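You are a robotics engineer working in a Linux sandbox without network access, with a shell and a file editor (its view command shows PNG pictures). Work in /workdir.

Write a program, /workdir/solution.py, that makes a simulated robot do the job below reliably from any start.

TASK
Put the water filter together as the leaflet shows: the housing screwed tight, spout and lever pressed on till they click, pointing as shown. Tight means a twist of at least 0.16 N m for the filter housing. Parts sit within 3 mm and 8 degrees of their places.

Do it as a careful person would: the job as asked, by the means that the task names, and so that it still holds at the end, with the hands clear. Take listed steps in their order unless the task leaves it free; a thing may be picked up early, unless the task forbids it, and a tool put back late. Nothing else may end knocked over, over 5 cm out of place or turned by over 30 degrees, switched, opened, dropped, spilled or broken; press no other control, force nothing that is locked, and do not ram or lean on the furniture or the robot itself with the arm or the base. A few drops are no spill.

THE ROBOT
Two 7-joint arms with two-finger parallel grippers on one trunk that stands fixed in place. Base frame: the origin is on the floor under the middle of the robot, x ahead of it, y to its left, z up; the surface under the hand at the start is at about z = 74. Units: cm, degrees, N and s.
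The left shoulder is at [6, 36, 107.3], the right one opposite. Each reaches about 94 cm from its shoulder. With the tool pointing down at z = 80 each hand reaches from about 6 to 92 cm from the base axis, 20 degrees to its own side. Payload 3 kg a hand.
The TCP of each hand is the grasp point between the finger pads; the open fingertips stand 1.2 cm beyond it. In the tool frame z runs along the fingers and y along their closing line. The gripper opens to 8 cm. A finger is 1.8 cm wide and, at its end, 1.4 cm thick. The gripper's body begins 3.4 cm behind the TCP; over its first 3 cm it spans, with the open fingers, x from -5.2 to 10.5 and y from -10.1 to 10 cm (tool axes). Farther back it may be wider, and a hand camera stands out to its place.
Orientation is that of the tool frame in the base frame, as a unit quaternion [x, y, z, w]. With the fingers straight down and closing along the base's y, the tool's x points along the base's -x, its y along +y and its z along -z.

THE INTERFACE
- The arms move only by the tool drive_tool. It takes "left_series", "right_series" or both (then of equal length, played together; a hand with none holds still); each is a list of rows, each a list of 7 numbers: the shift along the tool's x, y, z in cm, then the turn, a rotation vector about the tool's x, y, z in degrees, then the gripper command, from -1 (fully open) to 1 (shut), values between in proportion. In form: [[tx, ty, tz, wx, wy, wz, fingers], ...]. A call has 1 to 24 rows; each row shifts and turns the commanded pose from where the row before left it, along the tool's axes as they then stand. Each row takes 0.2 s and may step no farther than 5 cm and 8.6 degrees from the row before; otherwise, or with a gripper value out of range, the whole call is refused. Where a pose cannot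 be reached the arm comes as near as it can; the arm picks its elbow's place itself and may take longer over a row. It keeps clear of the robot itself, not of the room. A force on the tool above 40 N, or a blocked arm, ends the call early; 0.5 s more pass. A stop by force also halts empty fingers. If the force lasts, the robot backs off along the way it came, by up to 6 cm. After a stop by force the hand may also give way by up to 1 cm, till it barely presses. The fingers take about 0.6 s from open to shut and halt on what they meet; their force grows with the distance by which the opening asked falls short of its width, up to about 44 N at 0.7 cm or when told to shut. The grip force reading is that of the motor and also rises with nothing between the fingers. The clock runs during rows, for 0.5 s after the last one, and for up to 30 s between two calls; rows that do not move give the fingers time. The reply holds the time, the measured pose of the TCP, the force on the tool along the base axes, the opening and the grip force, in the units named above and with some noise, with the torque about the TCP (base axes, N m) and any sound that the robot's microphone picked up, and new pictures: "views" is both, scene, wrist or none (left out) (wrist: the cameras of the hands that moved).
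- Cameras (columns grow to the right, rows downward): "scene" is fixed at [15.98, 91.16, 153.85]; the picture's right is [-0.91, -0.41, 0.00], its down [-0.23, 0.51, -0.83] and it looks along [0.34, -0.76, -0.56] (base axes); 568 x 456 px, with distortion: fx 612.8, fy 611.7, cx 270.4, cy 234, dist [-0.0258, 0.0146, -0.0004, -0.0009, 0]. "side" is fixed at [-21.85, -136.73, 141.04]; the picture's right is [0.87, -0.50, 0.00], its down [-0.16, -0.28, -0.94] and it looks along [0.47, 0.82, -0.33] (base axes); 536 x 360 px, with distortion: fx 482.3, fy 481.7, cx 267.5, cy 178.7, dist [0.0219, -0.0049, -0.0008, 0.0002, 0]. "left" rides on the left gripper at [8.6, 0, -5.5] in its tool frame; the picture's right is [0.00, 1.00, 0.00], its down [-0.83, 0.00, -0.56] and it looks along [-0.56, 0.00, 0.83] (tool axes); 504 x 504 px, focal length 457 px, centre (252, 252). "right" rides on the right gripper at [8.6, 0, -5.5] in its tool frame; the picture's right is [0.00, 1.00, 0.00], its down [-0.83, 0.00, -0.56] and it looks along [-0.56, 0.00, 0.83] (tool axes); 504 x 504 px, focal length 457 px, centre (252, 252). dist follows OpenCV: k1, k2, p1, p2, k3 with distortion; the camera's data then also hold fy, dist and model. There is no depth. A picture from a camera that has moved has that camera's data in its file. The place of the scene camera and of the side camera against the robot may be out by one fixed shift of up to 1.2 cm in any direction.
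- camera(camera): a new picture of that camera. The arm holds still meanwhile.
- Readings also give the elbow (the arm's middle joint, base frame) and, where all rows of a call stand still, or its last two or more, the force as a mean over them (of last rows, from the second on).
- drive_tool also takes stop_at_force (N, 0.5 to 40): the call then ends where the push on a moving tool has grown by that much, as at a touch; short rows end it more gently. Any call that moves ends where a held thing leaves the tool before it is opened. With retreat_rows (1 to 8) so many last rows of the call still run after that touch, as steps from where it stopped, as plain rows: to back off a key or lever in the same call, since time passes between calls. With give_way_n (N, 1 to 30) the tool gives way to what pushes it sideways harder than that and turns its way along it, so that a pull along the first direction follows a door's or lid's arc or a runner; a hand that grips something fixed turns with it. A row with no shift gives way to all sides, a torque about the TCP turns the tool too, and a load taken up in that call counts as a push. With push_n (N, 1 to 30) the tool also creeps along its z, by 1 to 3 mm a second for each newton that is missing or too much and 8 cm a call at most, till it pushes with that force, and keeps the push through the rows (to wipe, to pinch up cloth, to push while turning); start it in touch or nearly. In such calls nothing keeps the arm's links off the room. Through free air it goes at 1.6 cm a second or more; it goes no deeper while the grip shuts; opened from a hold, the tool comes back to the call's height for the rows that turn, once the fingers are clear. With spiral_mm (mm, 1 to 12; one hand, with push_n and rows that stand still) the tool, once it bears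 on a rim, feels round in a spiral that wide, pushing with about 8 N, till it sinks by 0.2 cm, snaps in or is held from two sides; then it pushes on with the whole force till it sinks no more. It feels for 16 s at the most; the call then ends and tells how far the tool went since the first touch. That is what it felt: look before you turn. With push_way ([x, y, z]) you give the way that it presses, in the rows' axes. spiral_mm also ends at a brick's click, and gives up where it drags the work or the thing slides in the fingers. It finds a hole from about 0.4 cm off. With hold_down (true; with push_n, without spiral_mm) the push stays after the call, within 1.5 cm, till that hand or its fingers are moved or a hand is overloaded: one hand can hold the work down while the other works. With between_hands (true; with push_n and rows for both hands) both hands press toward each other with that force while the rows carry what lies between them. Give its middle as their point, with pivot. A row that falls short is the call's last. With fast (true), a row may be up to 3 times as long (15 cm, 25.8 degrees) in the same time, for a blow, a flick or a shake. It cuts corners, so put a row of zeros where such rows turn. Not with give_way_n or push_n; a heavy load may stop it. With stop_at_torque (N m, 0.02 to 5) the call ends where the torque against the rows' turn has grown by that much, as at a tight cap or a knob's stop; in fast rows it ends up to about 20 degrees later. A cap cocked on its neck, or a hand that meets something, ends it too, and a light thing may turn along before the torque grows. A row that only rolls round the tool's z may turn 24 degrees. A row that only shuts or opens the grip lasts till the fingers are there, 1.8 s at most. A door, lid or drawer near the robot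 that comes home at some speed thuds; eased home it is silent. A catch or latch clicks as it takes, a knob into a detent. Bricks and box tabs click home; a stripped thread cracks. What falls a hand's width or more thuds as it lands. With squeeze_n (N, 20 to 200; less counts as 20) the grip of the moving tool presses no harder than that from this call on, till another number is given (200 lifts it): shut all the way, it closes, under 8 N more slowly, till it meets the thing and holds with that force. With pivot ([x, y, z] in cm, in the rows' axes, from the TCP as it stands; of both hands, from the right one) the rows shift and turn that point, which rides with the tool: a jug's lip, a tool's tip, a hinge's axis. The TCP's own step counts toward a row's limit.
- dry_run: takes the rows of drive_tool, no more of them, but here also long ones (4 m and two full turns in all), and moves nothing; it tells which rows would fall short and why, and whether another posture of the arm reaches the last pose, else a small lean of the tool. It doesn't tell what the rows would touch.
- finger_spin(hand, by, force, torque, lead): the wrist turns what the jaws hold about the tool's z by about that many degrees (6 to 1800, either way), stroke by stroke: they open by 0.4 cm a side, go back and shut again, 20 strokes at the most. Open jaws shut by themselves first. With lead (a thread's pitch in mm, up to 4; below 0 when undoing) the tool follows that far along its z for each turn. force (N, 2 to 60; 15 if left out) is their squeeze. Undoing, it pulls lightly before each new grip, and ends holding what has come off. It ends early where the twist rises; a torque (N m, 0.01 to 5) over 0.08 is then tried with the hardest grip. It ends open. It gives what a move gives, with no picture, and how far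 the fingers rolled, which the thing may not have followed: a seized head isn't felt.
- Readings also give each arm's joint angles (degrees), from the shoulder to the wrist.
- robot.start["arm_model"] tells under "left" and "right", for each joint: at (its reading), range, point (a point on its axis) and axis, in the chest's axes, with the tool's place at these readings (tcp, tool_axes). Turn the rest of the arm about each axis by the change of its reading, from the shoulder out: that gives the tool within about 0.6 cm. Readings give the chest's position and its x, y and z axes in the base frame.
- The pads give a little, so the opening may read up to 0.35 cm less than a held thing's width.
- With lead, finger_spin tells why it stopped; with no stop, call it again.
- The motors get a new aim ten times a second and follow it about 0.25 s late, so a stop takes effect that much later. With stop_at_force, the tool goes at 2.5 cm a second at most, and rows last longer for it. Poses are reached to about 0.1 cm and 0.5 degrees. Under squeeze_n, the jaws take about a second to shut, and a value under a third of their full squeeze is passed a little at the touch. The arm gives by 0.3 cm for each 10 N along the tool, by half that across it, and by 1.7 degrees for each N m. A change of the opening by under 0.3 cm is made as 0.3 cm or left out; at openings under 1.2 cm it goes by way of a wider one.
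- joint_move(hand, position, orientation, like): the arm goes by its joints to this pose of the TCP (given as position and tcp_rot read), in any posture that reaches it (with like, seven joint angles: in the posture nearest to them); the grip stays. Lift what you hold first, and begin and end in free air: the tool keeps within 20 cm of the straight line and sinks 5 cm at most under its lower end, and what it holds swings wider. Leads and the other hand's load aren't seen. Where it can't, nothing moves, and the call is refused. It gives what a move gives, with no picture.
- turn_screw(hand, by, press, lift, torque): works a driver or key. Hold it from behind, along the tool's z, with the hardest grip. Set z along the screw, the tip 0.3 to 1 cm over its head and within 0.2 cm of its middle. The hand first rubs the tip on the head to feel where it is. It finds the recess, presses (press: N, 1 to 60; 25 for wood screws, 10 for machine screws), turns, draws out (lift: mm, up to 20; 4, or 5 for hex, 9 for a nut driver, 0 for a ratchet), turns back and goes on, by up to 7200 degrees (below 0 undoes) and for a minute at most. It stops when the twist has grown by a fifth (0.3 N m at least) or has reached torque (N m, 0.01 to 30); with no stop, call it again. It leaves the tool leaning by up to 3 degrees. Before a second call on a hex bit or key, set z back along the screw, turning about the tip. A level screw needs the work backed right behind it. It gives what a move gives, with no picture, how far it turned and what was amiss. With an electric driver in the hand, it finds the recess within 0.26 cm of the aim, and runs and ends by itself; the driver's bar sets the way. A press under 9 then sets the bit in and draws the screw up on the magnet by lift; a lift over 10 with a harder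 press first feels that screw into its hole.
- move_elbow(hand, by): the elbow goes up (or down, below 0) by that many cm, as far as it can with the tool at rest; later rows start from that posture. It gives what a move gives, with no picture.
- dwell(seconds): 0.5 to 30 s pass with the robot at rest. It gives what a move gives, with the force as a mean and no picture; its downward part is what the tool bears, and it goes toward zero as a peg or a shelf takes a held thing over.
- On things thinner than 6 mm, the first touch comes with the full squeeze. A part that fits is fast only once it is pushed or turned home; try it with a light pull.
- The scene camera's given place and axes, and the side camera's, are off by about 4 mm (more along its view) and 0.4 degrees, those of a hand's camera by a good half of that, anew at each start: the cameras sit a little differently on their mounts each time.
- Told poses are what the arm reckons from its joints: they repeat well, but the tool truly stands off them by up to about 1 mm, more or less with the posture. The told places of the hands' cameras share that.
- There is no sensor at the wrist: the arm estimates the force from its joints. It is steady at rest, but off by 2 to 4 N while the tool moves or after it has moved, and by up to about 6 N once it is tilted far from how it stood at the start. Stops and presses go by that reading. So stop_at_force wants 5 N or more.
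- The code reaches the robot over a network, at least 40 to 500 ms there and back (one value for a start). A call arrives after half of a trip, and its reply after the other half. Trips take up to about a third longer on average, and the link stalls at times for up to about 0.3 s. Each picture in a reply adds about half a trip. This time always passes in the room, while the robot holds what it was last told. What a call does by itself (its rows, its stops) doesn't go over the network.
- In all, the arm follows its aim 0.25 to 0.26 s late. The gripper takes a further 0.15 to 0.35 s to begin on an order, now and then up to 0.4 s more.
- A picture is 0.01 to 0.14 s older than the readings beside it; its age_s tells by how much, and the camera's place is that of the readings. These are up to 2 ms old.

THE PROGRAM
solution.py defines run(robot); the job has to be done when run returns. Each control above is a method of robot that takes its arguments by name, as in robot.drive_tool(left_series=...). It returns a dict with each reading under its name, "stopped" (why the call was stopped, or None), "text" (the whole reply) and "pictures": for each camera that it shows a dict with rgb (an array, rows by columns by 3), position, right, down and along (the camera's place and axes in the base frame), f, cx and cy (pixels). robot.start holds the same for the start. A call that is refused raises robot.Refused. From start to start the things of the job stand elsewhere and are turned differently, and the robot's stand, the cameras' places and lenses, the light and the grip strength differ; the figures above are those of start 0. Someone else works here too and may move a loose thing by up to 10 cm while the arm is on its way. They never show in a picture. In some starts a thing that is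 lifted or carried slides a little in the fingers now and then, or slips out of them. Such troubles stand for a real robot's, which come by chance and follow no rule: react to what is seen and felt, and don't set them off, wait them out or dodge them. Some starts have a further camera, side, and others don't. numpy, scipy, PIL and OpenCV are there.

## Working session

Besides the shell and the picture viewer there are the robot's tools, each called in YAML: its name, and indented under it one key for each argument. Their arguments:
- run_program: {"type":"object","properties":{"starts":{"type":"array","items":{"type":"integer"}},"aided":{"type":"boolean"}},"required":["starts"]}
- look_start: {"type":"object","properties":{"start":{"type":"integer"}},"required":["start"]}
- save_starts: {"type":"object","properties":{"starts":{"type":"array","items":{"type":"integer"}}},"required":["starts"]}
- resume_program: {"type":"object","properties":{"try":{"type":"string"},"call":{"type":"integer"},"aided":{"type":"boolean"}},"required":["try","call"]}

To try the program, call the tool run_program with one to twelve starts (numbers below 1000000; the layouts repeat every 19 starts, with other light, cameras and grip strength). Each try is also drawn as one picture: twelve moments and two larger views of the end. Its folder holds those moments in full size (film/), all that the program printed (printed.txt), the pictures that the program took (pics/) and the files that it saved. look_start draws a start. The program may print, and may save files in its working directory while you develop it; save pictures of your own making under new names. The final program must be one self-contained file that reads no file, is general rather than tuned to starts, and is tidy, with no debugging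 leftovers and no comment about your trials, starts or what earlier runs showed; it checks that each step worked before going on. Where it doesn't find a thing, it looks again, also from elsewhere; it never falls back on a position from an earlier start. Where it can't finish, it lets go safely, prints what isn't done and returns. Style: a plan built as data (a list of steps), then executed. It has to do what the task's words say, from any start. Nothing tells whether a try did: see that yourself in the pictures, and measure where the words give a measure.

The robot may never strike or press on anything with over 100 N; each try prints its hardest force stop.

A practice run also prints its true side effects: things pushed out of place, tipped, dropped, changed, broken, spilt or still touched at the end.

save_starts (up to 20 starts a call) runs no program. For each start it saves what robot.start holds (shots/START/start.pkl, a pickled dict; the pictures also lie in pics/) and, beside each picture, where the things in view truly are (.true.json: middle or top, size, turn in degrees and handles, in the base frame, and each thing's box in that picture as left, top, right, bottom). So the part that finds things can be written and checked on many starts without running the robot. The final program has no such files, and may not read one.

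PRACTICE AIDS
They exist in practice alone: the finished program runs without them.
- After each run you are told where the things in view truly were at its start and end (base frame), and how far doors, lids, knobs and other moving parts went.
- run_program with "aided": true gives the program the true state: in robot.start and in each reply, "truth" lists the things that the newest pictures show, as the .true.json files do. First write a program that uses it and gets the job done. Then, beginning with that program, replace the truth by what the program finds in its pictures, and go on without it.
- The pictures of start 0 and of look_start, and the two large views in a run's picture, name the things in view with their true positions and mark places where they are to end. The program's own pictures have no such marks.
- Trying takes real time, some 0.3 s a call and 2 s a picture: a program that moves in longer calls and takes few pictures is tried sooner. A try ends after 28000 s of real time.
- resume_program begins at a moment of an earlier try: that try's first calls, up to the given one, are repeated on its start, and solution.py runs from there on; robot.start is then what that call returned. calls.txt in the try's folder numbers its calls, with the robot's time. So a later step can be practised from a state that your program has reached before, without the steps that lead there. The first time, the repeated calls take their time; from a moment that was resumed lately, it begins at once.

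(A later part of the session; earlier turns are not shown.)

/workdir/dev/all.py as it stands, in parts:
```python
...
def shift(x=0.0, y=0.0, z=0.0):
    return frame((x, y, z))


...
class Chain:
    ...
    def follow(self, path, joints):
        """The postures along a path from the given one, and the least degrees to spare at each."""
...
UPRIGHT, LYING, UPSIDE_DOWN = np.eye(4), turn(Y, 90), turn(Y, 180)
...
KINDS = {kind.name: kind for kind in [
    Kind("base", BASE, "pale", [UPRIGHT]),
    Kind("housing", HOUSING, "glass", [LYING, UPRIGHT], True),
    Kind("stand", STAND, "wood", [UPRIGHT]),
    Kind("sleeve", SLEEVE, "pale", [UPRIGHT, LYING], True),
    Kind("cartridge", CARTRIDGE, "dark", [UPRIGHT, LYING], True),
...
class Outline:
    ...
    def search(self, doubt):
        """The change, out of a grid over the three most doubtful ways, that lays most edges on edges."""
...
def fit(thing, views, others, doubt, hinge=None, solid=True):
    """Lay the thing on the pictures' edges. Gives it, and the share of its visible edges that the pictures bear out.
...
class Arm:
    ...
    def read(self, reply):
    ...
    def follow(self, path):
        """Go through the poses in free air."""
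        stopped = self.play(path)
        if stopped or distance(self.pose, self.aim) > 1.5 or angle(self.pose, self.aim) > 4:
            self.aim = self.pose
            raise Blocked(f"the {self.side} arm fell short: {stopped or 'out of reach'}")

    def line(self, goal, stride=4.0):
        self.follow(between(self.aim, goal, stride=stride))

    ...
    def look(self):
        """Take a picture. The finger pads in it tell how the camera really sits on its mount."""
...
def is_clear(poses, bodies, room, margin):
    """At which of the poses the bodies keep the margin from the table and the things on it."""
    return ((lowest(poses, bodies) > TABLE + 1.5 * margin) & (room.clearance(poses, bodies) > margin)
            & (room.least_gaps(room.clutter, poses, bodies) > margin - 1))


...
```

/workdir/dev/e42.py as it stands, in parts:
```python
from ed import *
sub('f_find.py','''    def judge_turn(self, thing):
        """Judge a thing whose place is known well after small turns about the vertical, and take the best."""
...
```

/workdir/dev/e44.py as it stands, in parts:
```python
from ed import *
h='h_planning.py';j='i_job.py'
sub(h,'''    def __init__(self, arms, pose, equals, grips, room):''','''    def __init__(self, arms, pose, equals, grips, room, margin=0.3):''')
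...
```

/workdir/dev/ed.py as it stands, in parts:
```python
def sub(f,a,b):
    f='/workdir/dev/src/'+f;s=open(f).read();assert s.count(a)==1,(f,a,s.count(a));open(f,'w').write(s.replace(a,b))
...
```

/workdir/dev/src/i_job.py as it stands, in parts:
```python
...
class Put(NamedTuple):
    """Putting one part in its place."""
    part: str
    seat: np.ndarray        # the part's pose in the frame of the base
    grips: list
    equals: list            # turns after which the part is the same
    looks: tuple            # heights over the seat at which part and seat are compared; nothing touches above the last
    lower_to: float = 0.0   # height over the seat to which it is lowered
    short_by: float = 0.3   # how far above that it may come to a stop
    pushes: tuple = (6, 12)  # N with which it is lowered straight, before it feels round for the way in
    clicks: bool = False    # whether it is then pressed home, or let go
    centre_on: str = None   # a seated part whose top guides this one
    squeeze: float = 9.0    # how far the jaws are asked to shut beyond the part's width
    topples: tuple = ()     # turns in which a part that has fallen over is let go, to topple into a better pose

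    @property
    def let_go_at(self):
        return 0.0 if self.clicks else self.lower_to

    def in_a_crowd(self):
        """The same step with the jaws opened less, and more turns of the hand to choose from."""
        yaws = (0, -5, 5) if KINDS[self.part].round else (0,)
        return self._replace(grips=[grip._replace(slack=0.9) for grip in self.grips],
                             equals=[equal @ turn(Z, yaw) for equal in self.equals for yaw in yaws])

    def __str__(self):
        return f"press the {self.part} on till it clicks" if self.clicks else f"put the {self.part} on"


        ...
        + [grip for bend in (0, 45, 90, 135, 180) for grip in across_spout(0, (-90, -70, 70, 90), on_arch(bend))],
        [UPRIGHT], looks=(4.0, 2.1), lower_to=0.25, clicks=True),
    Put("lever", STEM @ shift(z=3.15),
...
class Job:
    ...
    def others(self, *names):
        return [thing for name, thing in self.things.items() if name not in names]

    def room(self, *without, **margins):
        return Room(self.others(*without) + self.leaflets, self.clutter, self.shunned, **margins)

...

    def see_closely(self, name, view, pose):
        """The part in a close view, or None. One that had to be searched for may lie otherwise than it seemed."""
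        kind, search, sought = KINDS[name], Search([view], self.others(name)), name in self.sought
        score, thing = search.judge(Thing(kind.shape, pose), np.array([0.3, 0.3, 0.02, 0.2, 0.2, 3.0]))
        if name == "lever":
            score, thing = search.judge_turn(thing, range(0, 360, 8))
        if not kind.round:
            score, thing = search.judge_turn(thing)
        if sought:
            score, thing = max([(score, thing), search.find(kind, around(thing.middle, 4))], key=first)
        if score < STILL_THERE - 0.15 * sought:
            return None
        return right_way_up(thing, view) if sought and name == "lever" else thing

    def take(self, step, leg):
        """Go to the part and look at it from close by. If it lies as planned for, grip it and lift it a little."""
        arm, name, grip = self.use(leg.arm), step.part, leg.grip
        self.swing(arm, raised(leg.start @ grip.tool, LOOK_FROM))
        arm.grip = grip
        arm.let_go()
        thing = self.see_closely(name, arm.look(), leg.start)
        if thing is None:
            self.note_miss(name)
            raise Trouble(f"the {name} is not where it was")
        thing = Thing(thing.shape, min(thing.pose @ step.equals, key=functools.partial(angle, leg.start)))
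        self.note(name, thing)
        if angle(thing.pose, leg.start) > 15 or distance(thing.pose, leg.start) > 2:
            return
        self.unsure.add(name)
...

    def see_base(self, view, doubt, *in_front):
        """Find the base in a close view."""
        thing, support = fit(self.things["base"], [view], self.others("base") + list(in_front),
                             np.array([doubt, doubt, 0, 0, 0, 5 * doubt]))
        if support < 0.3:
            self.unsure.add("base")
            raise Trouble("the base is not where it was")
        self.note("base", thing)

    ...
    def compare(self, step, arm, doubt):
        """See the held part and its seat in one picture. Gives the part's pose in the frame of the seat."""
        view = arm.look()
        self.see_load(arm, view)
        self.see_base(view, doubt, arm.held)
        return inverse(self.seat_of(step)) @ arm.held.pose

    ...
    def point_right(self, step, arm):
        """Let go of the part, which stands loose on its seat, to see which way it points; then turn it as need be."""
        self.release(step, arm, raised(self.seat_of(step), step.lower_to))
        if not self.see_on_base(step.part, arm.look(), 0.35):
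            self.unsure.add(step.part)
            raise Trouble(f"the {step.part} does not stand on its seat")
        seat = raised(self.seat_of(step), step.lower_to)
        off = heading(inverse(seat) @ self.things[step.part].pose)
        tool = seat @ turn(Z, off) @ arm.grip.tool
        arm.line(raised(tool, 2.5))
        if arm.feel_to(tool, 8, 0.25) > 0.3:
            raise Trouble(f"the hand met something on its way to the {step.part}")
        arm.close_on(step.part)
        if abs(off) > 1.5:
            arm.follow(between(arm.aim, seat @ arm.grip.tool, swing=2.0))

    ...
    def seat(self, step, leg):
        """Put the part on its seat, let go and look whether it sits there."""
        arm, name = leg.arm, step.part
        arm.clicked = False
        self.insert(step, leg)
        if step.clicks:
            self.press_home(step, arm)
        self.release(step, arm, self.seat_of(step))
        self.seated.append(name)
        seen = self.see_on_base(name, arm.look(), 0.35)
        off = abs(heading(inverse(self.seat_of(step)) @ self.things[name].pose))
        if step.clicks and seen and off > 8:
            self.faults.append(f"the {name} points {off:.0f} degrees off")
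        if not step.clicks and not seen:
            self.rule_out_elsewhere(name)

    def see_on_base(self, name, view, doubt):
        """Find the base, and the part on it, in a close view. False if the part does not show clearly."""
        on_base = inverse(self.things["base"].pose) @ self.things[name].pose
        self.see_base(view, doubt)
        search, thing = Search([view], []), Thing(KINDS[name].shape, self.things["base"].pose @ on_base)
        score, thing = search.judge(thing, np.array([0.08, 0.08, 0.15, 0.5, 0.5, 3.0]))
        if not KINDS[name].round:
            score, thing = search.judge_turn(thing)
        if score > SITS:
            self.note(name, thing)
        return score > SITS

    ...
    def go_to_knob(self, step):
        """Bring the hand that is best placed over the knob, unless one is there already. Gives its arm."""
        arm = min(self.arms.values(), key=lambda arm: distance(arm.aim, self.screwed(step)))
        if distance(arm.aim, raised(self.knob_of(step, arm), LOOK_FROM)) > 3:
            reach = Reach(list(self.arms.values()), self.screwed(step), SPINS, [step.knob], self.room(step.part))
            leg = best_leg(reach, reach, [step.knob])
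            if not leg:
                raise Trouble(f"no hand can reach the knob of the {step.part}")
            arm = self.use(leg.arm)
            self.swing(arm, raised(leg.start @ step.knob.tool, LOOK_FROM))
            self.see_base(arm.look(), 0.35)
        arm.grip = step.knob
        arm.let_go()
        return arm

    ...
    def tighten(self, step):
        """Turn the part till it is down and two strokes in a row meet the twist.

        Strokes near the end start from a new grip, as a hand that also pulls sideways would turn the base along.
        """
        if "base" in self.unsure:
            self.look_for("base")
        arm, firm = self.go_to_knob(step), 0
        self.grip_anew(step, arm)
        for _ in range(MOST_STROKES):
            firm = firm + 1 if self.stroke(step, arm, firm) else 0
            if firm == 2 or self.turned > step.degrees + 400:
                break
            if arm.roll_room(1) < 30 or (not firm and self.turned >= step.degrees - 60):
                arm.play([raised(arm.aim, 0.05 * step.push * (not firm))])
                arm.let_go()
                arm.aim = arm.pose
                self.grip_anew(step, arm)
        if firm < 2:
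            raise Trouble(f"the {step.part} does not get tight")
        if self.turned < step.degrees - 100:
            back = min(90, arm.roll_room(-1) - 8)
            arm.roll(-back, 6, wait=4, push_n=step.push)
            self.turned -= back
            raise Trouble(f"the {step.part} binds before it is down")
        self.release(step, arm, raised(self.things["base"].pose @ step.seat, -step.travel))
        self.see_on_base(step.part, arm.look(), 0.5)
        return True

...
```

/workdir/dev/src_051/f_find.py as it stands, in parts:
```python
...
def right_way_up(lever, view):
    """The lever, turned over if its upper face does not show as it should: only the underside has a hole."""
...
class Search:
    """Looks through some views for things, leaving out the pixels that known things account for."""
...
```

View /workdir/dev/m1.png

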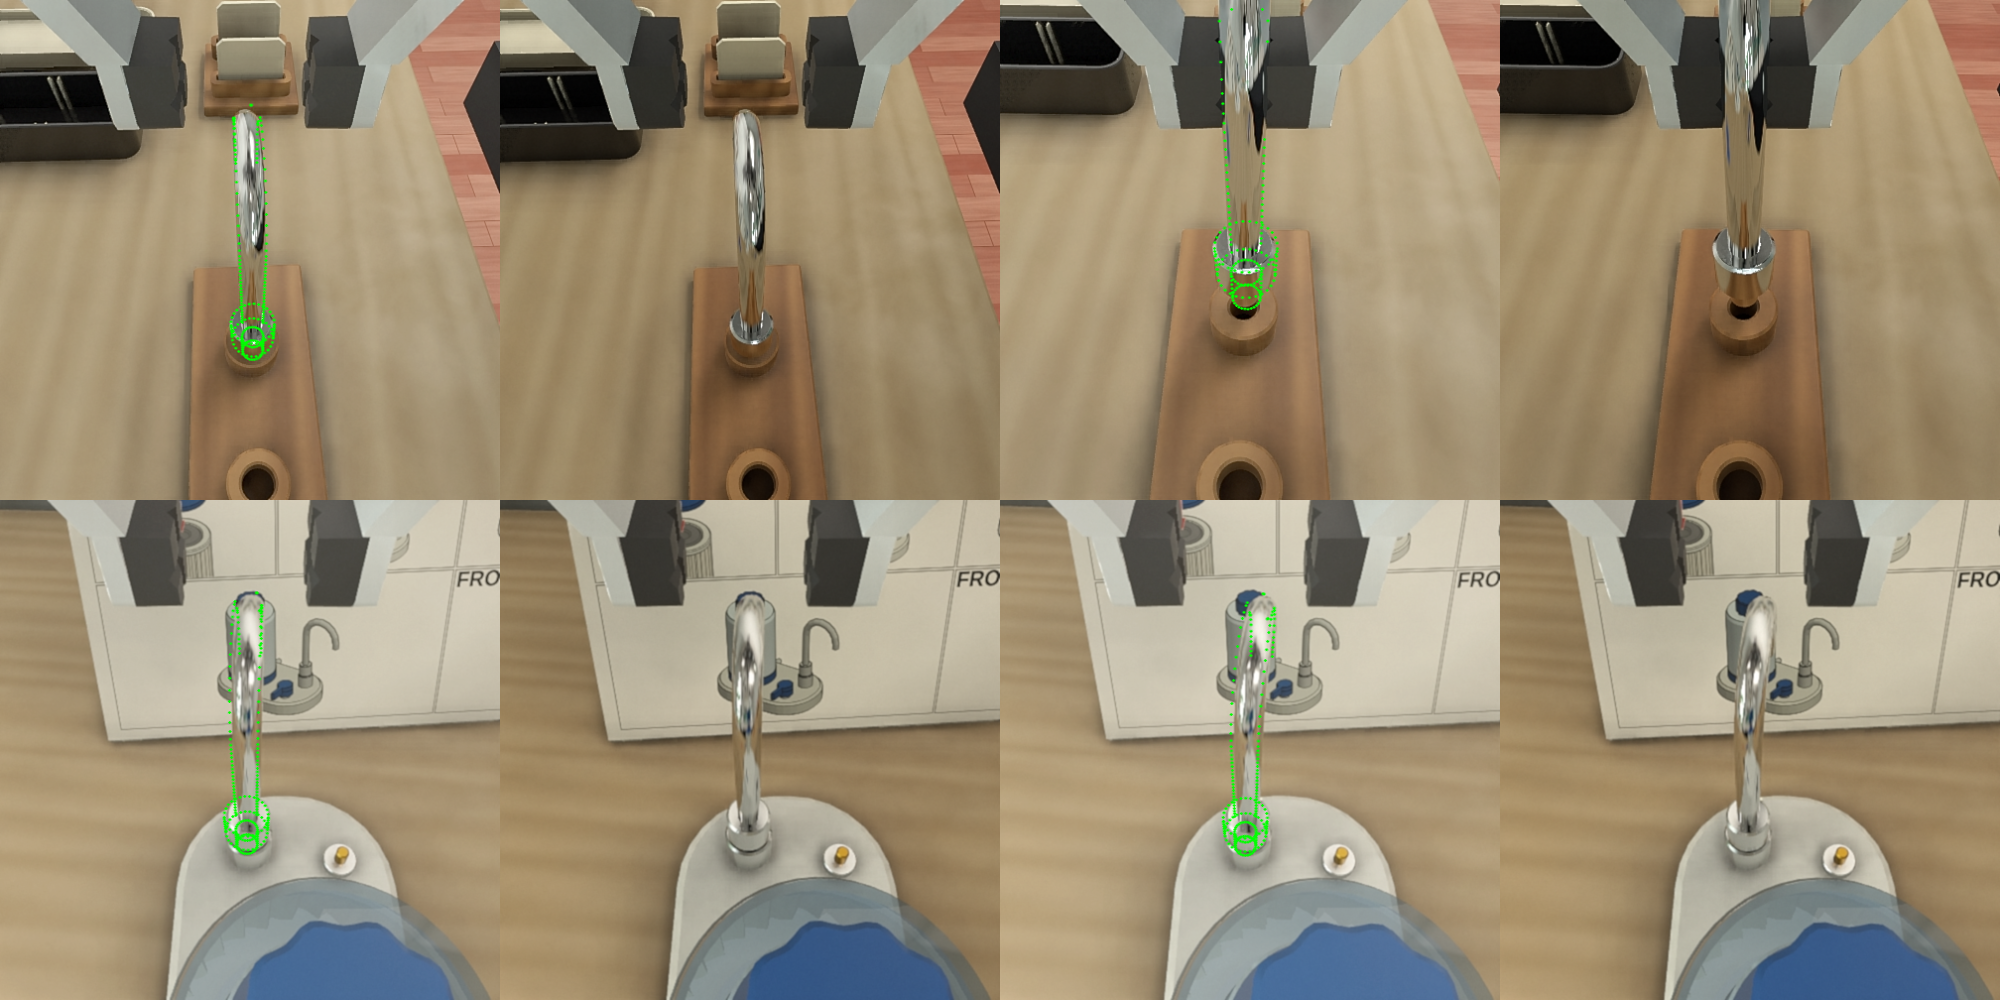

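```bash
cd /workdir/dev; cat > z4.py <<'E'
import glob,re,numpy as np
w=lambda a:(a+180)%360-180
rows={'take':[], 'look':[], 'lever':[]}
for f in sorted(glob.glob('/workdir/runs/0[4-5]*/notes.txt')):
    r=f.split('/')[-2];ctx=None;L=open(f).read().split('\n')
    for l in L:
        if 'TAKE' in l: ctx='take'
        elif 'SEE_ON_BASE' in l: ctx='look'
        elif re.search(r'\d (LOOK|SURVEY|SEAT|SET_DOWN|POINT|CLICK)',l) or 'seen' in l: ctx=None
        m=re.search(r'note (spout|lever) \[.*?\] h(\S+) l(\S+) ERR \[(.*?)\] true yaw (\S+) tilt (\S+)',l)
        if m and ctx and float(m[3])<10:
            e=np.array(m[4].split(),float);k=ctx if m[1]=='spout' else 'lever'
            if m[1]=='lever' and ctx=='take': continue
            rows[k].append((r,l.split()[0],round(w(float(m[2])-float(m[5])),1),round(float(np.hypot(*e[:2])),2),m[5]))
            ctx=None
for k,v in rows.items():
    h=np.abs([x[2] for x in v]);d=np.array([x[3] for x in v])
    print(k,len(v),'heading pct',np.percentile(h,[50,90,97,100]),'xy',np.percentile(d,[50,90,97,100]))
    print('  ',[x for x in v if abs(x[2])>2.6 or x[3]>.4])
E
python z4.py
```

```text
take 43 heading pct [0.4   1.68  2.422 7.4  ] xy [0.09   0.188  0.3844 0.73  ]
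   [('052_start146', '189', -7.4, 0.4, '-112.0'), ('052_start153', '176', 0.3, 0.73, '-89.0')]
look 82 heading pct [0.55 1.88 4.61 6.8 ] xy [0.09   0.18   0.2114 0.34  ]
   [('049_start78', '197', 2.9, 0.15, '-104.0'), ('050_start88', '214', -5.9, 0.34, '3.0'), ('051_start137', '216', -2.8, 0.12, '84.0'), ('052_start145', '191', 6.3, 0.18, '1.0'), ('052_start145', '200', 6.8, 0.2, '-4.0')]
lever 88 heading pct [0.4   0.93  2.478 2.8  ] xy [0.09   0.15   0.1839 0.21  ]
   [('045_start119', '250', -2.7, 0.15, '-75.0'), ('052_start152', '253', -2.8, 0.13, '-180.0')]
```

```bash
cd /workdir/dev; cp -r src src_052; cat > e45.py <<'E'
from ed import *
j='i_job.py';f='f_find.py'
sub(j,'''    topples: tuple = ()     # turns in which a part that has fallen over is let go, to topple into a better pose
''','''    topples: tuple = ()     # turns in which a part that has fallen over is let go, to topple into a better pose
    sidesteps: tuple = ()   # shifts of the hand for more pictures of a part that shows badly in one
''')
sub(j,'''        [UPRIGHT], looks=(4.0, 2.1), lower_to=0.25, clicks=True),''','''        [UPRIGHT], looks=(4.0, 2.1), lower_to=0.25, clicks=True, sidesteps=(-3.0, 3.0)),''')
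sub(j,'''    def see_closely(self, name, view, pose):
        """The part in a close view, or None. One that had to be searched for may lie otherwise than it seemed."""
        kind, search, sought = KINDS[name], Search([view], self.others(name)), name in self.sought
''','''    def close_views(self, step, arm):
        """Pictures from where the empty hand is, and from those of the part's sidesteps that it has room for."""
        views, middle = [arm.look()], arm.aim
        for pose in [middle @ shift(y=side) for side in step.sidesteps]:
            if is_clear([pose], arm.bodies, self.room(), 1.0).all() and arm.chain.follow([pose], arm.joints)[1] > 2:
                arm.line(pose, stride=2.0)
                views.append(arm.look())
        if len(views) > 1:
            arm.line(middle, stride=2.0)
        return views

    def see_closely(self, name, views, pose):
        """The part in close views, or None. One that had to be searched for may lie otherwise than it seemed."""
        kind, search, sought = KINDS[name], Search(views, self.others(name)), name in self.sought
''')
sub(j,'right_way_up(thing, view) if','right_way_up(thing, views[0]) if')
sub(j,'self.see_closely(name, arm.look(), leg.start)','self.see_closely(name, self.close_views(step, arm), leg.start)')
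sub(j,'''    def see_base(self, view, doubt, *in_front):
        """Find the base in a close view."""
        thing, support = fit(self.things["base"], [view], ''','''    def see_base(self, views, doubt, *in_front):
        """Find the base in close views."""
        thing, support = fit(self.things["base"], views, ''')
sub(j,'self.see_base(view, doubt, arm.held)','self.see_base([view], doubt, arm.held)')
sub(j,'if not self.see_on_base(step.part, arm.look(), 0.35):','if not self.see_on_base(step.part, self.close_views(step, arm), 0.35):')
sub(j,'seen = self.see_on_base(name, arm.look(), 0.35)','seen = self.see_on_base(name, self.close_views(step, arm), 0.35)')
sub(j,'''    def see_on_base(self, name, view, doubt):
        """Find the base, and the part on it, in a close view. False if the part does not show clearly."""''','''    def see_on_base(self, name, views, doubt):
        """Find the base, and the part on it, in close views. False if the part does not show clearly."""''')
sub(j,'''        self.see_base(view, doubt)
        search, thing = Search([view], []),''','''        self.see_base(views, doubt)
        search, thing = Search(views, []),''')
sub(j,'self.see_base(arm.look(), 0.35)','self.see_base([arm.look()], 0.35)')
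sub(j,'self.see_on_base(step.part, arm.look(), 0.5)','self.see_on_base(step.part, [arm.look()], 0.5)')
E
python e45.py; ./build.sh "" "spout"
```

```text
2050 ../solution.py
```

run_program:
  starts: [145,88,146,153,151,137,164,183]
  aided: true

```text
start 145: the program ran to its end; ended at 123 s after 63 calls; force stops 0; side effects: none; picture: runs/053_start145/film.png
truly, at the start (base frame, cm): water filter base middle [57.4, 2.3, 76.9], turned 2.0 degrees; rubber seal middle [46.8, 13.1, 74.6], turned 84.0 degrees; carbon cartridge middle [43.6, -3.3, 77.6], turned -126.0 degrees; pleated sleeve middle [53.7, 25.6, 78.2], turned -68.0 degrees; cartridge stopper middle [39.5, 3.9, 75.4], turned 90.0 degrees; filter housing middle [61.4, -16.0, 77.6], turned -112.0 degrees; filter spout middle [39.0, -26.4, 81.1], turned -121.0 degrees; filter lever middle [42.1, 6.0, 74.9], turned -125.0 degrees; upper tier middle [57.5, -40.0, 75.6], turned -180.0 degrees; spout stand middle [41.4, -22.4, 75.3], turned -121.0 degrees; divider middle [41.5, -42.9, 77.0], turned -180.0 degrees; leaflet middle [82.0, -6.8, 87.3], turned -84.0 degrees; inner lid middle [57.5, -49.5, 74.9], turned -180.0 degrees; divider middle [41.5, -47.1, 77.0], turned -180.0 degrees; sesame brittle packet middle [48.5, 41.8, 75.3], turned -2.0 degrees; divider rack middle [41.5, -45.0, 75.1], turned -90.0 degrees
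truly, at the end (base frame, cm): water filter base middle [57.4, 2.3, 76.9], turned 2.0 degrees; rubber seal middle [46.8, 13.1, 74.6], turned 84.0 degrees; carbon cartridge middle [43.6, -3.3, 77.6], turned -126.0 degrees; pleated sleeve middle [53.7, 25.6, 78.2], turned -68.0 degrees; cartridge stopper middle [39.5, 3.9, 75.4], turned 90.0 degrees; filter housing middle [61.4, -16.0, 77.6], turned -112.0 degrees; filter spout middle [65.0, 3.5, 83.0], turned 2.0 degrees; filter lever middle [42.1, 6.0, 74.9], turned -125.0 degrees; divider middle [41.5, -47.1, 77.0], turned -180.0 degrees; divider middle [41.5, -42.9, 77.0], turned -180.0 degrees; divider rack middle [41.5, -45.0, 75.1], turned -90.0 degrees; teal mailer right inner wall middle [43.5, 51.8, 74.1], turned to 0.0 degrees (shut 90.0, open 0.0); teal mailer right wall top middle [43.5, 54.8, 74.1], turned to 0.0 degrees (shut 90.0, open 0.0); teal mailer right front ear middle [35.6, 58.4, 74.1], turned to -0.0 degrees (shut 90.0, open 0.0); teal mailer right outer wall middle [43.5, 57.7, 74.1], turned to -0.0 degrees (shut 90.0, open 0.0); sesame brittle packet middle [48.5, 41.8, 75.3], turned -2.0 degrees
truly, parts that move: teal mailer right inner wall turns from 90 (shut) to 0 (open) degrees: 0 at the start, 0 to 0 on the way, 0 at the end; teal mailer right wall top turns from 90 (shut) to 0 (open) degrees: 0 at the start, 0 to 0 on the way, 0 at the end; teal mailer right front ear turns from 90 (shut) to 0 (open) degrees: -0 at the start, -0 to -0 on the way, -0 at the end; teal mailer right outer wall turns from 90 (shut) to 0 (open) degrees: -0 at the start, -0 to -0 on the way, -0 at the end; teal mailer right back ear turns from 90 (shut) to 0 (open) degrees: 0 at the start, 0 to 0 on the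 way, 0 at the end; teal mailer front wall turns from 90 (shut) to 0 (open) degrees: 0 at the start, 0 to 0 on the way, 0 at the end

start 88: the program ran to its end; ended at 126 s after 65 calls; force stops 0; side effects: none; picture: runs/053_start88/film.png
truly, at the start (base frame, cm): water filter base middle [57.4, 2.3, 76.9], turned 2.0 degrees; rubber seal middle [46.8, 13.2, 74.6], turned 84.0 degrees; carbon cartridge middle [43.6, -3.3, 77.6], turned -126.0 degrees; pleated sleeve middle [53.7, 25.6, 78.2], turned -68.0 degrees; cartridge stopper middle [39.5, 3.9, 75.4], turned 90.0 degrees; filter housing middle [61.4, -16.0, 77.6], turned -112.0 degrees; filter spout middle [39.0, -26.4, 81.1], turned -121.0 degrees; filter lever middle [42.1, 6.0, 74.9], turned -125.0 degrees; upper tier middle [57.5, -40.0, 75.6], turned -180.0 degrees; leaflet middle [82.0, -6.8, 87.3], turned -83.0 degrees; spout stand middle [41.4, -22.4, 75.3], turned -121.0 degrees; inner lid middle [57.5, -49.5, 74.9], turned -180.0 degrees; divider middle [41.5, -42.9, 77.0], turned -180.0 degrees; divider middle [41.5, -47.1, 77.0], turned -180.0 degrees; divider rack middle [41.5, -45.0, 75.1], turned -90.0 degrees; sesame brittle packet middle [48.5, 41.8, 75.3], turned -2.0 degrees
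truly, at the end (base frame, cm): water filter base middle [57.4, 2.3, 76.9], turned 2.0 degrees; rubber seal middle [46.8, 13.2, 74.6], turned 84.0 degrees; carbon cartridge middle [43.6, -3.3, 77.6], turned -126.0 degrees; pleated sleeve middle [53.7, 25.6, 78.2], turned -68.0 degrees; cartridge stopper middle [39.5, 3.9, 75.4], turned 90.0 degrees; filter housing middle [61.4, -16.0, 77.6], turned -112.0 degrees; filter spout middle [65.0, 3.5, 83.0], turned 3.0 degrees; filter lever middle [42.1, 6.0, 74.9], turned -125.0 degrees; divider middle [41.5, -47.1, 77.0], turned -180.0 degrees; divider middle [41.5, -42.9, 77.0], turned -180.0 degrees; divider rack middle [41.5, -45.0, 75.1], turned -90.0 degrees; teal mailer right inner wall middle [43.5, 51.9, 74.1], turned to 0.0 degrees (shut 90.0, open 0.0); teal mailer right wall top middle [43.5, 54.8, 74.1], turned to 0.0 degrees (shut 90.0, open 0.0); teal mailer right front ear middle [35.6, 58.4, 74.1], turned to -0.0 degrees (shut 90.0, open 0.0); teal mailer right outer wall middle [43.5, 57.8, 74.1], turned to -0.0 degrees (shut 90.0, open 0.0); sesame brittle packet middle [48.5, 41.8, 75.3], turned -2.0 degrees
truly, parts that move: teal mailer right inner wall turns from 90 (shut) to 0 (open) degrees: 0 at the start, 0 to 0 on the way, 0 at the end; teal mailer right wall top turns from 90 (shut) to 0 (open) degrees: 0 at the start, 0 to 0 on the way, 0 at the end; teal mailer right front ear turns from 90 (shut) to 0 (open) degrees: -0 at the start, -0 to -0 on the way, -0 at the end; teal mailer right outer wall turns from 90 (shut) to 0 (open) degrees: -0 at the start, -0 to -0 on the way, -0 at the end; teal mailer right back ear turns from 90 (shut) to 0 (open) degrees: 0 at the start, 0 to 0 on the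 way, 0 at the end; teal mailer front wall turns from 90 (shut) to 0 (open) degrees: 0 at the start, 0 to 0 on the way, 0 at the end

start 146: the program ran to its end; ended at 124 s after 63 calls; force stops 0; side effects: none; picture: runs/053_start146/film.png
truly, at the start (base frame, cm): water filter base middle [55.9, 1.2, 76.9], turned 85.0 degrees; rubber seal middle [38.4, 20.8, 74.6], turned 89.0 degrees; carbon cartridge middle [47.4, 28.8, 77.6], turned -58.0 degrees; pleated sleeve middle [61.3, 22.0, 78.2], turned -64.0 degrees; cartridge stopper middle [50.1, 14.8, 75.3], turned -65.0 degrees; filter housing middle [64.1, -19.8, 77.6], turned -93.0 degrees; filter spout middle [35.2, -9.2, 81.1], turned -112.0 degrees; filter lever middle [45.3, 14.9, 74.9], turned 43.0 degrees; upper tier middle [57.5, -35.0, 75.6], turned -180.0 degrees; sesame brittle packet middle [48.5, 46.8, 75.3], turned -2.0 degrees; spout stand middle [36.9, -4.8, 75.3], turned -112.0 degrees; divider middle [41.5, -37.9, 77.0], turned -180.0 degrees; leaflet middle [82.4, 2.7, 87.3], turned -91.0 degrees; divider middle [41.5, -42.1, 77.0], turned -180.0 degrees; divider rack middle [41.5, -40.0, 75.1], turned -90.0 degrees; inner lid middle [57.5, -44.5, 74.9], turned -180.0 degrees
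truly, at the end (base frame, cm): water filter base middle [55.9, 1.2, 76.9], turned 85.0 degrees; rubber seal middle [38.4, 20.8, 74.6], turned 89.0 degrees; carbon cartridge middle [47.4, 28.8, 77.6], turned -58.0 degrees; pleated sleeve middle [61.3, 22.0, 78.2], turned -64.0 degrees; cartridge stopper middle [50.1, 14.8, 75.3], turned -65.0 degrees; filter housing middle [64.1, -19.8, 77.6], turned -93.0 degrees; filter spout middle [55.7, 8.9, 83.0], turned 85.0 degrees; filter lever middle [45.3, 14.9, 74.9], turned 43.0 degrees; divider middle [41.5, -42.1, 77.0], turned -180.0 degrees; divider middle [41.5, -37.9, 77.0], turned -180.0 degrees; omelette cup middle [42.5, -64.5, 76.1], turned -99.0 degrees; teal mailer right inner wall middle [43.5, 56.8, 74.1], turned to 0.0 degrees (shut 90.0, open 0.0); divider rack middle [41.5, -40.0, 75.1], turned -90.0 degrees; teal mailer right front ear middle [35.6, 63.4, 74.1], turned to -0.0 degrees (shut 90.0, open 0.0); teal mailer right outer wall middle [43.5, 62.7, 74.1], turned to -0.0 degrees (shut 90.0, open 0.0); rice tier middle [54.5, -60.0, 76.1], turned -90.0 degrees
truly, parts that move: teal mailer right inner wall turns from 90 (shut) to 0 (open) degrees: 0 at the start, 0 to 0 on the way, 0 at the end; teal mailer right wall top turns from 90 (shut) to 0 (open) degrees: 0 at the start, 0 to 0 on the way, 0 at the end; teal mailer right front ear turns from 90 (shut) to 0 (open) degrees: -0 at the start, -0 to -0 on the way, -0 at the end; teal mailer right outer wall turns from 90 (shut) to 0 (open) degrees: -0 at the start, -0 to -0 on the way, -0 at the end; teal mailer right back ear turns from 90 (shut) to 0 (open) degrees: 0 at the start, 0 to 0 on the way, 0 at the end; teal mailer front wall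 turns from 90 (shut) to 0 (open) degrees: 0 at the start, 0 to 0 on the way, 0 at the end

start 153: the program ran to its end; ended at 114 s after 62 calls; force stops 0; side effects: none; picture: runs/053_start153/film.png
truly, at the start (base frame, cm): water filter base middle [53.6, 5.1, 76.9], turned -115.0 degrees; rubber seal middle [37.3, 25.8, 74.6], turned -2.0 degrees; carbon cartridge middle [28.8, 12.6, 77.6], turned 120.0 degrees; pleated sleeve middle [55.8, 27.7, 78.2], turned -58.0 degrees; cartridge stopper middle [51.5, -22.8, 75.3], turned 180.0 degrees; filter housing middle [32.8, 0.0, 77.6], turned 42.0 degrees; filter spout middle [37.2, -26.1, 81.1], turned -89.0 degrees; filter lever middle [38.1, 19.1, 74.9], turned 124.0 degrees; upper tier middle [52.5, -40.0, 75.6], turned -180.0 degrees; divider middle [36.5, -42.9, 77.0], turned -180.0 degrees; spout stand middle [37.1, -21.4, 75.3], turned -89.0 degrees; inner lid middle [52.5, -49.5, 74.9], turned -180.0 degrees; divider middle [36.5, -47.1, 77.0], turned -180.0 degrees; divider rack middle [36.5, -45.0, 75.1], turned -90.0 degrees; leaflet middle [76.7, -8.2, 87.3], turned -88.0 degrees; rice tier middle [49.5, -65.0, 76.1], turned -90.0 degrees
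truly, at the end (base frame, cm): water filter base middle [53.6, 5.1, 76.9], turned -115.0 degrees; rubber seal middle [37.3, 25.8, 74.6], turned -2.0 degrees; carbon cartridge middle [28.8, 12.6, 77.6], turned 120.0 degrees; pleated sleeve middle [55.8, 27.7, 78.2], turned -58.0 degrees; cartridge stopper middle [51.5, -22.8, 75.3], turned 180.0 degrees; filter housing middle [32.8, 0.0, 77.6], turned 42.0 degrees; filter spout middle [51.1, -2.3, 83.0], turned -116.0 degrees; filter lever middle [38.1, 19.1, 74.9], turned 124.0 degrees; divider middle [36.5, -47.1, 77.0], turned -180.0 degrees; divider middle [36.5, -42.9, 77.0], turned -180.0 degrees; teal mailer right inner wall middle [38.5, 51.8, 74.1], turned to 0.0 degrees (shut 90.0, open 0.0); divider rack middle [36.5, -45.0, 75.1], turned -90.0 degrees; teal mailer right outer wall middle [38.5, 57.8, 74.1], turned to -0.0 degrees (shut 90.0, open 0.0); sesame brittle packet middle [43.5, 41.8, 75.3], turned -2.0 degrees; teal mailer right front ear middle [30.6, 58.4, 74.1], turned to -0.0 degrees (shut 90.0, open 0.0); teal mailer right back ear middle [46.4, 58.4, 74.1], turned to 0.0 degrees (shut 90.0, open 0.0)
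truly, parts that move: teal mailer right inner wall turns from 90 (shut) to 0 (open) degrees: 0 at the start, 0 to 0 on the way, 0 at the end; teal mailer right outer wall turns from 90 (shut) to 0 (open) degrees: -0 at the start, -0 to -0 on the way, -0 at the end; teal mailer right front ear turns from 90 (shut) to 0 (open) degrees: -0 at the start, -0 to -0 on the way, -0 at the end; teal mailer right back ear turns from 90 (shut) to 0 (open) degrees: 0 at the start, 0 to 0 on the way, 0 at the end; teal mailer right lid wing turns from 90 (shut) to 0 (open) degrees: 0 at the start, 0 to 0 on the way, 0 at the end; teal mailer front wall turns from 90 (shut) to 0 (open) degrees: 0 at the start, 0 to 0 on the way, 0 at the end

start 151: the program ran to its end; ended at 127 s after 66 calls; force stops 0; side effects: none; picture: runs/053_start151/film.png
truly, at the start (base frame, cm): water filter base middle [59.2, -7.8, 76.9], turned 12.0 degrees; rubber seal middle [55.5, 26.1, 74.6], turned -92.0 degrees; carbon cartridge middle [61.4, 18.1, 77.6], turned -106.0 degrees; pleated sleeve middle [49.9, 17.6, 78.2], turned 5.0 degrees; cartridge stopper middle [42.3, 18.0, 75.3], turned 87.0 degrees; filter housing middle [40.3, 8.6, 77.6], turned -7.0 degrees; filter spout middle [41.1, -25.5, 81.1], turned -73.0 degrees; filter lever middle [57.0, 6.6, 74.9], turned 175.0 degrees; spout stand middle [39.8, -21.1, 75.3], turned -73.0 degrees; upper tier middle [57.5, -40.0, 75.6], turned -180.0 degrees; sesame brittle packet middle [48.5, 41.8, 75.3], turned -2.0 degrees; divider middle [41.5, -42.9, 77.0], turned -180.0 degrees; leaflet middle [84.1, 7.7, 87.3], turned -92.0 degrees; divider middle [41.5, -47.1, 77.0], turned -180.0 degrees; divider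 rack middle [41.5, -45.0, 75.1], turned -90.0 degrees; inner lid middle [57.5, -49.5, 74.9], turned -180.0 degrees
truly, at the end (base frame, cm): water filter base middle [59.2, -7.8, 76.9], turned 12.0 degrees; rubber seal middle [55.5, 26.1, 74.6], turned -92.0 degrees; carbon cartridge middle [61.4, 18.1, 77.6], turned -106.0 degrees; pleated sleeve middle [49.9, 17.6, 78.2], turned 5.0 degrees; cartridge stopper middle [42.3, 18.0, 75.3], turned 87.0 degrees; filter housing middle [40.3, 8.6, 77.6], turned -7.0 degrees; filter spout middle [66.5, -5.4, 83.0], turned 12.0 degrees; filter lever middle [57.0, 6.6, 74.9], turned 175.0 degrees; divider middle [41.5, -47.1, 77.0], turned -180.0 degrees; divider middle [41.5, -42.9, 77.0], turned -180.0 degrees; divider rack middle [41.5, -45.0, 75.1], turned -90.0 degrees; teal mailer right inner wall middle [43.5, 51.9, 74.1], turned to 0.0 degrees (shut 90.0, open 0.0); teal mailer right wall top middle [43.5, 54.8, 74.1], turned to 0.0 degrees (shut 90.0, open 0.0); teal mailer right front ear middle [35.6, 58.4, 74.1], turned to -0.0 degrees (shut 90.0, open 0.0); teal mailer right outer wall middle [43.5, 57.8, 74.1], turned to -0.0 degrees (shut 90.0, open 0.0); sesame brittle packet middle [48.5, 41.8, 75.3], turned -2.0 degrees
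truly, parts that move: teal mailer right inner wall turns from 90 (shut) to 0 (open) degrees: 0 at the start, 0 to 0 on the way, 0 at the end; teal mailer right wall top turns from 90 (shut) to 0 (open) degrees: 0 at the start, 0 to 0 on the way, 0 at the end; teal mailer right front ear turns from 90 (shut) to 0 (open) degrees: -0 at the start, -0 to -0 on the way, -0 at the end; teal mailer right outer wall turns from 90 (shut) to 0 (open) degrees: -0 at the start, -0 to -0 on the way, -0 at the end; teal mailer right back ear turns from 90 (shut) to 0 (open) degrees: 0 at the start, 0 to 0 on the way, 0 at the end; teal mailer back wall turns from 90 (shut) to 0 (open) degrees: -0 at the start, -0 to -0 on the way, -0 at the end

start 137: the program ran to its end; ended at 133 s after 62 calls; force stops 0; side effects: none; picture: runs/053_start137/film.png
truly, at the start (base frame, cm): water filter base middle [66.1, 0.2, 76.9], turned 83.0 degrees; rubber seal middle [54.9, 8.9, 74.6], turned 79.0 degrees; carbon cartridge middle [49.5, 15.0, 77.6], turned 80.0 degrees; pleated sleeve middle [79.4, 17.3, 78.2], turned -88.0 degrees; cartridge stopper middle [44.3, -18.5, 75.3], turned -99.0 degrees; filter housing middle [72.2, -20.0, 77.6], turned -78.0 degrees; filter spout middle [57.6, -22.9, 81.1], turned -76.0 degrees; filter lever middle [54.9, 18.6, 74.9], turned -14.0 degrees; spout stand middle [56.5, -18.3, 75.3], turned -76.0 degrees; upper tier middle [67.5, -45.0, 75.6], turned -180.0 degrees; divider middle [51.5, -47.9, 77.0], turned -180.0 degrees; sesame brittle packet middle [58.5, 36.8, 75.3], turned -2.0 degrees; divider middle [51.5, -52.1, 77.0], turned -180.0 degrees; leaflet middle [90.2, -15.0, 87.3], turned -90.0 degrees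; divider rack middle [51.5, -50.0, 75.1], turned -90.0 degrees; inner lid middle [67.5, -54.5, 74.9], turned -180.0 degrees
truly, at the end (base frame, cm): water filter base middle [66.1, 0.2, 76.9], turned 83.0 degrees; rubber seal middle [54.9, 8.9, 74.6], turned 79.0 degrees; carbon cartridge middle [49.5, 15.0, 77.6], turned 80.0 degrees; pleated sleeve middle [79.4, 17.3, 78.2], turned -88.0 degrees; cartridge stopper middle [44.3, -18.5, 75.3], turned -99.0 degrees; filter housing middle [72.2, -20.0, 77.6], turned -78.0 degrees; filter spout middle [66.2, 7.9, 83.0], turned 83.0 degrees; filter lever middle [54.9, 18.6, 74.9], turned -14.0 degrees; divider middle [51.5, -52.1, 77.0], turned -180.0 degrees; divider middle [51.5, -47.9, 77.0], turned -180.0 degrees; teal mailer right front ear middle [45.6, 53.4, 74.1], turned to -0.0 degrees (shut 90.0, open 0.0); divider rack middle [51.5, -50.0, 75.1], turned -90.0 degrees; teal mailer front wall middle [45.5, 64.0, 74.1], turned to 0.0 degrees (shut 90.0, open 0.0); teal mailer right outer wall middle [53.5, 52.7, 74.1], turned to -0.0 degrees (shut 90.0, open 0.0); teal mailer right wall top middle [53.5, 49.8, 74.1], turned to 0.0 degrees (shut 90.0, open 0.0); teal mailer right inner wall middle [53.5, 46.8, 74.1], turned to 0.0 degrees (shut 90.0, open 0.0)
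truly, parts that move: teal mailer right inner wall turns from 90 (shut) to 0 (open) degrees: 0 at the start, 0 to 0 on the way, 0 at the end; teal mailer right front ear turns from 90 (shut) to 0 (open) degrees: -0 at the start, -0 to -0 on the way, -0 at the end; teal mailer right outer wall turns from 90 (shut) to 0 (open) degrees: -0 at the start, -0 to -0 on the way, -0 at the end; teal mailer right wall top turns from 90 (shut) to 0 (open) degrees: 0 at the start, 0 to 0 on the way, 0 at the end; teal mailer right back ear turns from 90 (shut) to 0 (open) degrees: 0 at the start, 0 to 0 on the way, 0 at the end; teal mailer back wall turns from 90 (shut) to 0 (open) degrees: -0 at the start, -0 to -0 on the way, -0 at the end; teal mailer front wall turns from 90 (shut) to 0 (open) degrees: 0 at the start, 0 to 0 on the way, 0 at the end

start 164: the program ran to its end; ended at 111 s after 63 calls; force stops 0; side effects: none; picture: runs/053_start164/film.png
truly, at the start (base frame, cm): water filter base middle [57.4, 2.3, 76.9], turned 2.0 degrees; rubber seal middle [46.8, 13.1, 74.6], turned 84.0 degrees; carbon cartridge middle [43.6, -3.3, 77.6], turned -126.0 degrees; pleated sleeve middle [53.7, 25.6, 78.2], turned -68.0 degrees; cartridge stopper middle [39.5, 3.9, 75.4], turned 90.0 degrees; filter housing middle [61.4, -16.0, 77.6], turned -112.0 degrees; filter spout middle [39.0, -26.4, 81.1], turned -121.0 degrees; filter lever middle [42.1, 6.0, 74.9], turned -125.0 degrees; spout stand middle [41.4, -22.4, 75.3], turned -121.0 degrees; upper tier middle [57.5, -40.0, 75.6], turned -180.0 degrees; divider middle [41.5, -42.9, 77.0], turned -180.0 degrees; divider middle [41.5, -47.1, 77.0], turned -180.0 degrees; divider rack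 middle [41.5, -45.0, 75.1], turned -90.0 degrees; sesame brittle packet middle [48.5, 41.8, 75.3], turned -2.0 degrees; leaflet middle [82.0, -6.8, 87.3], turned -84.0 degrees; inner lid middle [57.5, -49.5, 74.9], turned -180.0 degrees
truly, at the end (base frame, cm): water filter base middle [57.4, 2.3, 76.9], turned 2.0 degrees; rubber seal middle [46.8, 13.1, 74.6], turned 84.0 degrees; carbon cartridge middle [43.6, -3.3, 77.6], turned -126.0 degrees; pleated sleeve middle [53.7, 25.6, 78.2], turned -68.0 degrees; cartridge stopper middle [39.5, 3.9, 75.4], turned 90.0 degrees; filter housing middle [61.4, -16.0, 77.6], turned -112.0 degrees; filter spout middle [65.0, 3.5, 83.0], turned 2.0 degrees; filter lever middle [42.1, 6.0, 74.9], turned -125.0 degrees; divider middle [41.5, -47.1, 77.0], turned -180.0 degrees; divider middle [41.5, -42.9, 77.0], turned -180.0 degrees; divider rack middle [41.5, -45.0, 75.1], turned -90.0 degrees; teal mailer right inner wall middle [43.5, 51.8, 74.1], turned to 0.0 degrees (shut 90.0, open 0.0); teal mailer right wall top middle [43.5, 54.8, 74.1], turned to 0.0 degrees (shut 90.0, open 0.0); teal mailer right front ear middle [35.6, 58.4, 74.1], turned to -0.0 degrees (shut 90.0, open 0.0); teal mailer right outer wall middle [43.5, 57.7, 74.1], turned to -0.0 degrees (shut 90.0, open 0.0); sesame brittle packet middle [48.5, 41.8, 75.3], turned -2.0 degrees
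truly, parts that move: teal mailer right inner wall turns from 90 (shut) to 0 (open) degrees: 0 at the start, 0 to 0 on the way, 0 at the end; teal mailer right wall top turns from 90 (shut) to 0 (open) degrees: 0 at the start, 0 to 0 on the way, 0 at the end; teal mailer right front ear turns from 90 (shut) to 0 (open) degrees: -0 at the start, -0 to -0 on the way, -0 at the end; teal mailer right outer wall turns from 90 (shut) to 0 (open) degrees: -0 at the start, -0 to -0 on the way, -0 at the end; teal mailer right back ear turns from 90 (shut) to 0 (open) degrees: 0 at the start, 0 to 0 on the way, 0 at the end; teal mailer front wall turns from 90 (shut) to 0 (open) degrees: 0 at the start, 0 to 0 on the way, 0 at the end

start 183: the program ran to its end; ended at 110 s after 63 calls; force stops 0; side effects: none; picture: runs/053_start183/film.png
truly, at the start (base frame, cm): water filter base middle [57.4, 2.3, 76.9], turned 2.0 degrees; rubber seal middle [46.8, 13.2, 74.6], turned 84.0 degrees; carbon cartridge middle [43.6, -3.3, 77.6], turned -126.0 degrees; pleated sleeve middle [53.7, 25.6, 78.2], turned -68.0 degrees; cartridge stopper middle [39.5, 3.9, 75.4], turned 90.0 degrees; filter housing middle [61.4, -16.0, 77.6], turned -112.0 degrees; filter spout middle [39.0, -26.4, 81.1], turned -121.0 degrees; filter lever middle [42.1, 6.0, 74.9], turned -125.0 degrees; spout stand middle [41.4, -22.4, 75.3], turned -121.0 degrees; upper tier middle [57.5, -40.0, 75.6], turned -180.0 degrees; divider middle [41.5, -42.9, 77.0], turned -180.0 degrees; divider middle [41.5, -47.1, 77.0], turned -180.0 degrees; divider rack middle [41.5, -45.0, 75.1], turned -90.0 degrees; inner lid middle [57.5, -49.5, 74.9], turned -180.0 degrees; leaflet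 middle [82.0, -6.8, 87.3], turned -83.0 degrees; sesame brittle packet middle [48.5, 41.8, 75.3], turned -2.0 degrees
truly, at the end (base frame, cm): water filter base middle [57.4, 2.3, 76.9], turned 2.0 degrees; rubber seal middle [46.8, 13.2, 74.6], turned 84.0 degrees; carbon cartridge middle [43.6, -3.3, 77.6], turned -126.0 degrees; pleated sleeve middle [53.7, 25.6, 78.2], turned -68.0 degrees; cartridge stopper middle [39.5, 3.9, 75.4], turned 90.0 degrees; filter housing middle [61.4, -16.0, 77.6], turned -112.0 degrees; filter spout middle [65.0, 3.5, 83.0], turned 2.0 degrees; filter lever middle [42.1, 6.0, 74.9], turned -125.0 degrees; divider middle [41.5, -47.1, 77.0], turned -180.0 degrees; divider middle [41.5, -42.9, 77.0], turned -180.0 degrees; divider rack middle [41.5, -45.0, 75.1], turned -90.0 degrees; sesame brittle packet middle [48.5, 41.8, 75.3], turned -2.0 degrees; omelette cup middle [42.5, -69.5, 76.1], turned -99.0 degrees; rice tier middle [54.5, -65.0, 76.1], turned -90.0 degrees; inner lid middle [57.5, -49.5, 74.9], turned -180.0 degrees; upper tier middle [57.5, -40.0, 75.6], turned -180.0 degrees
```

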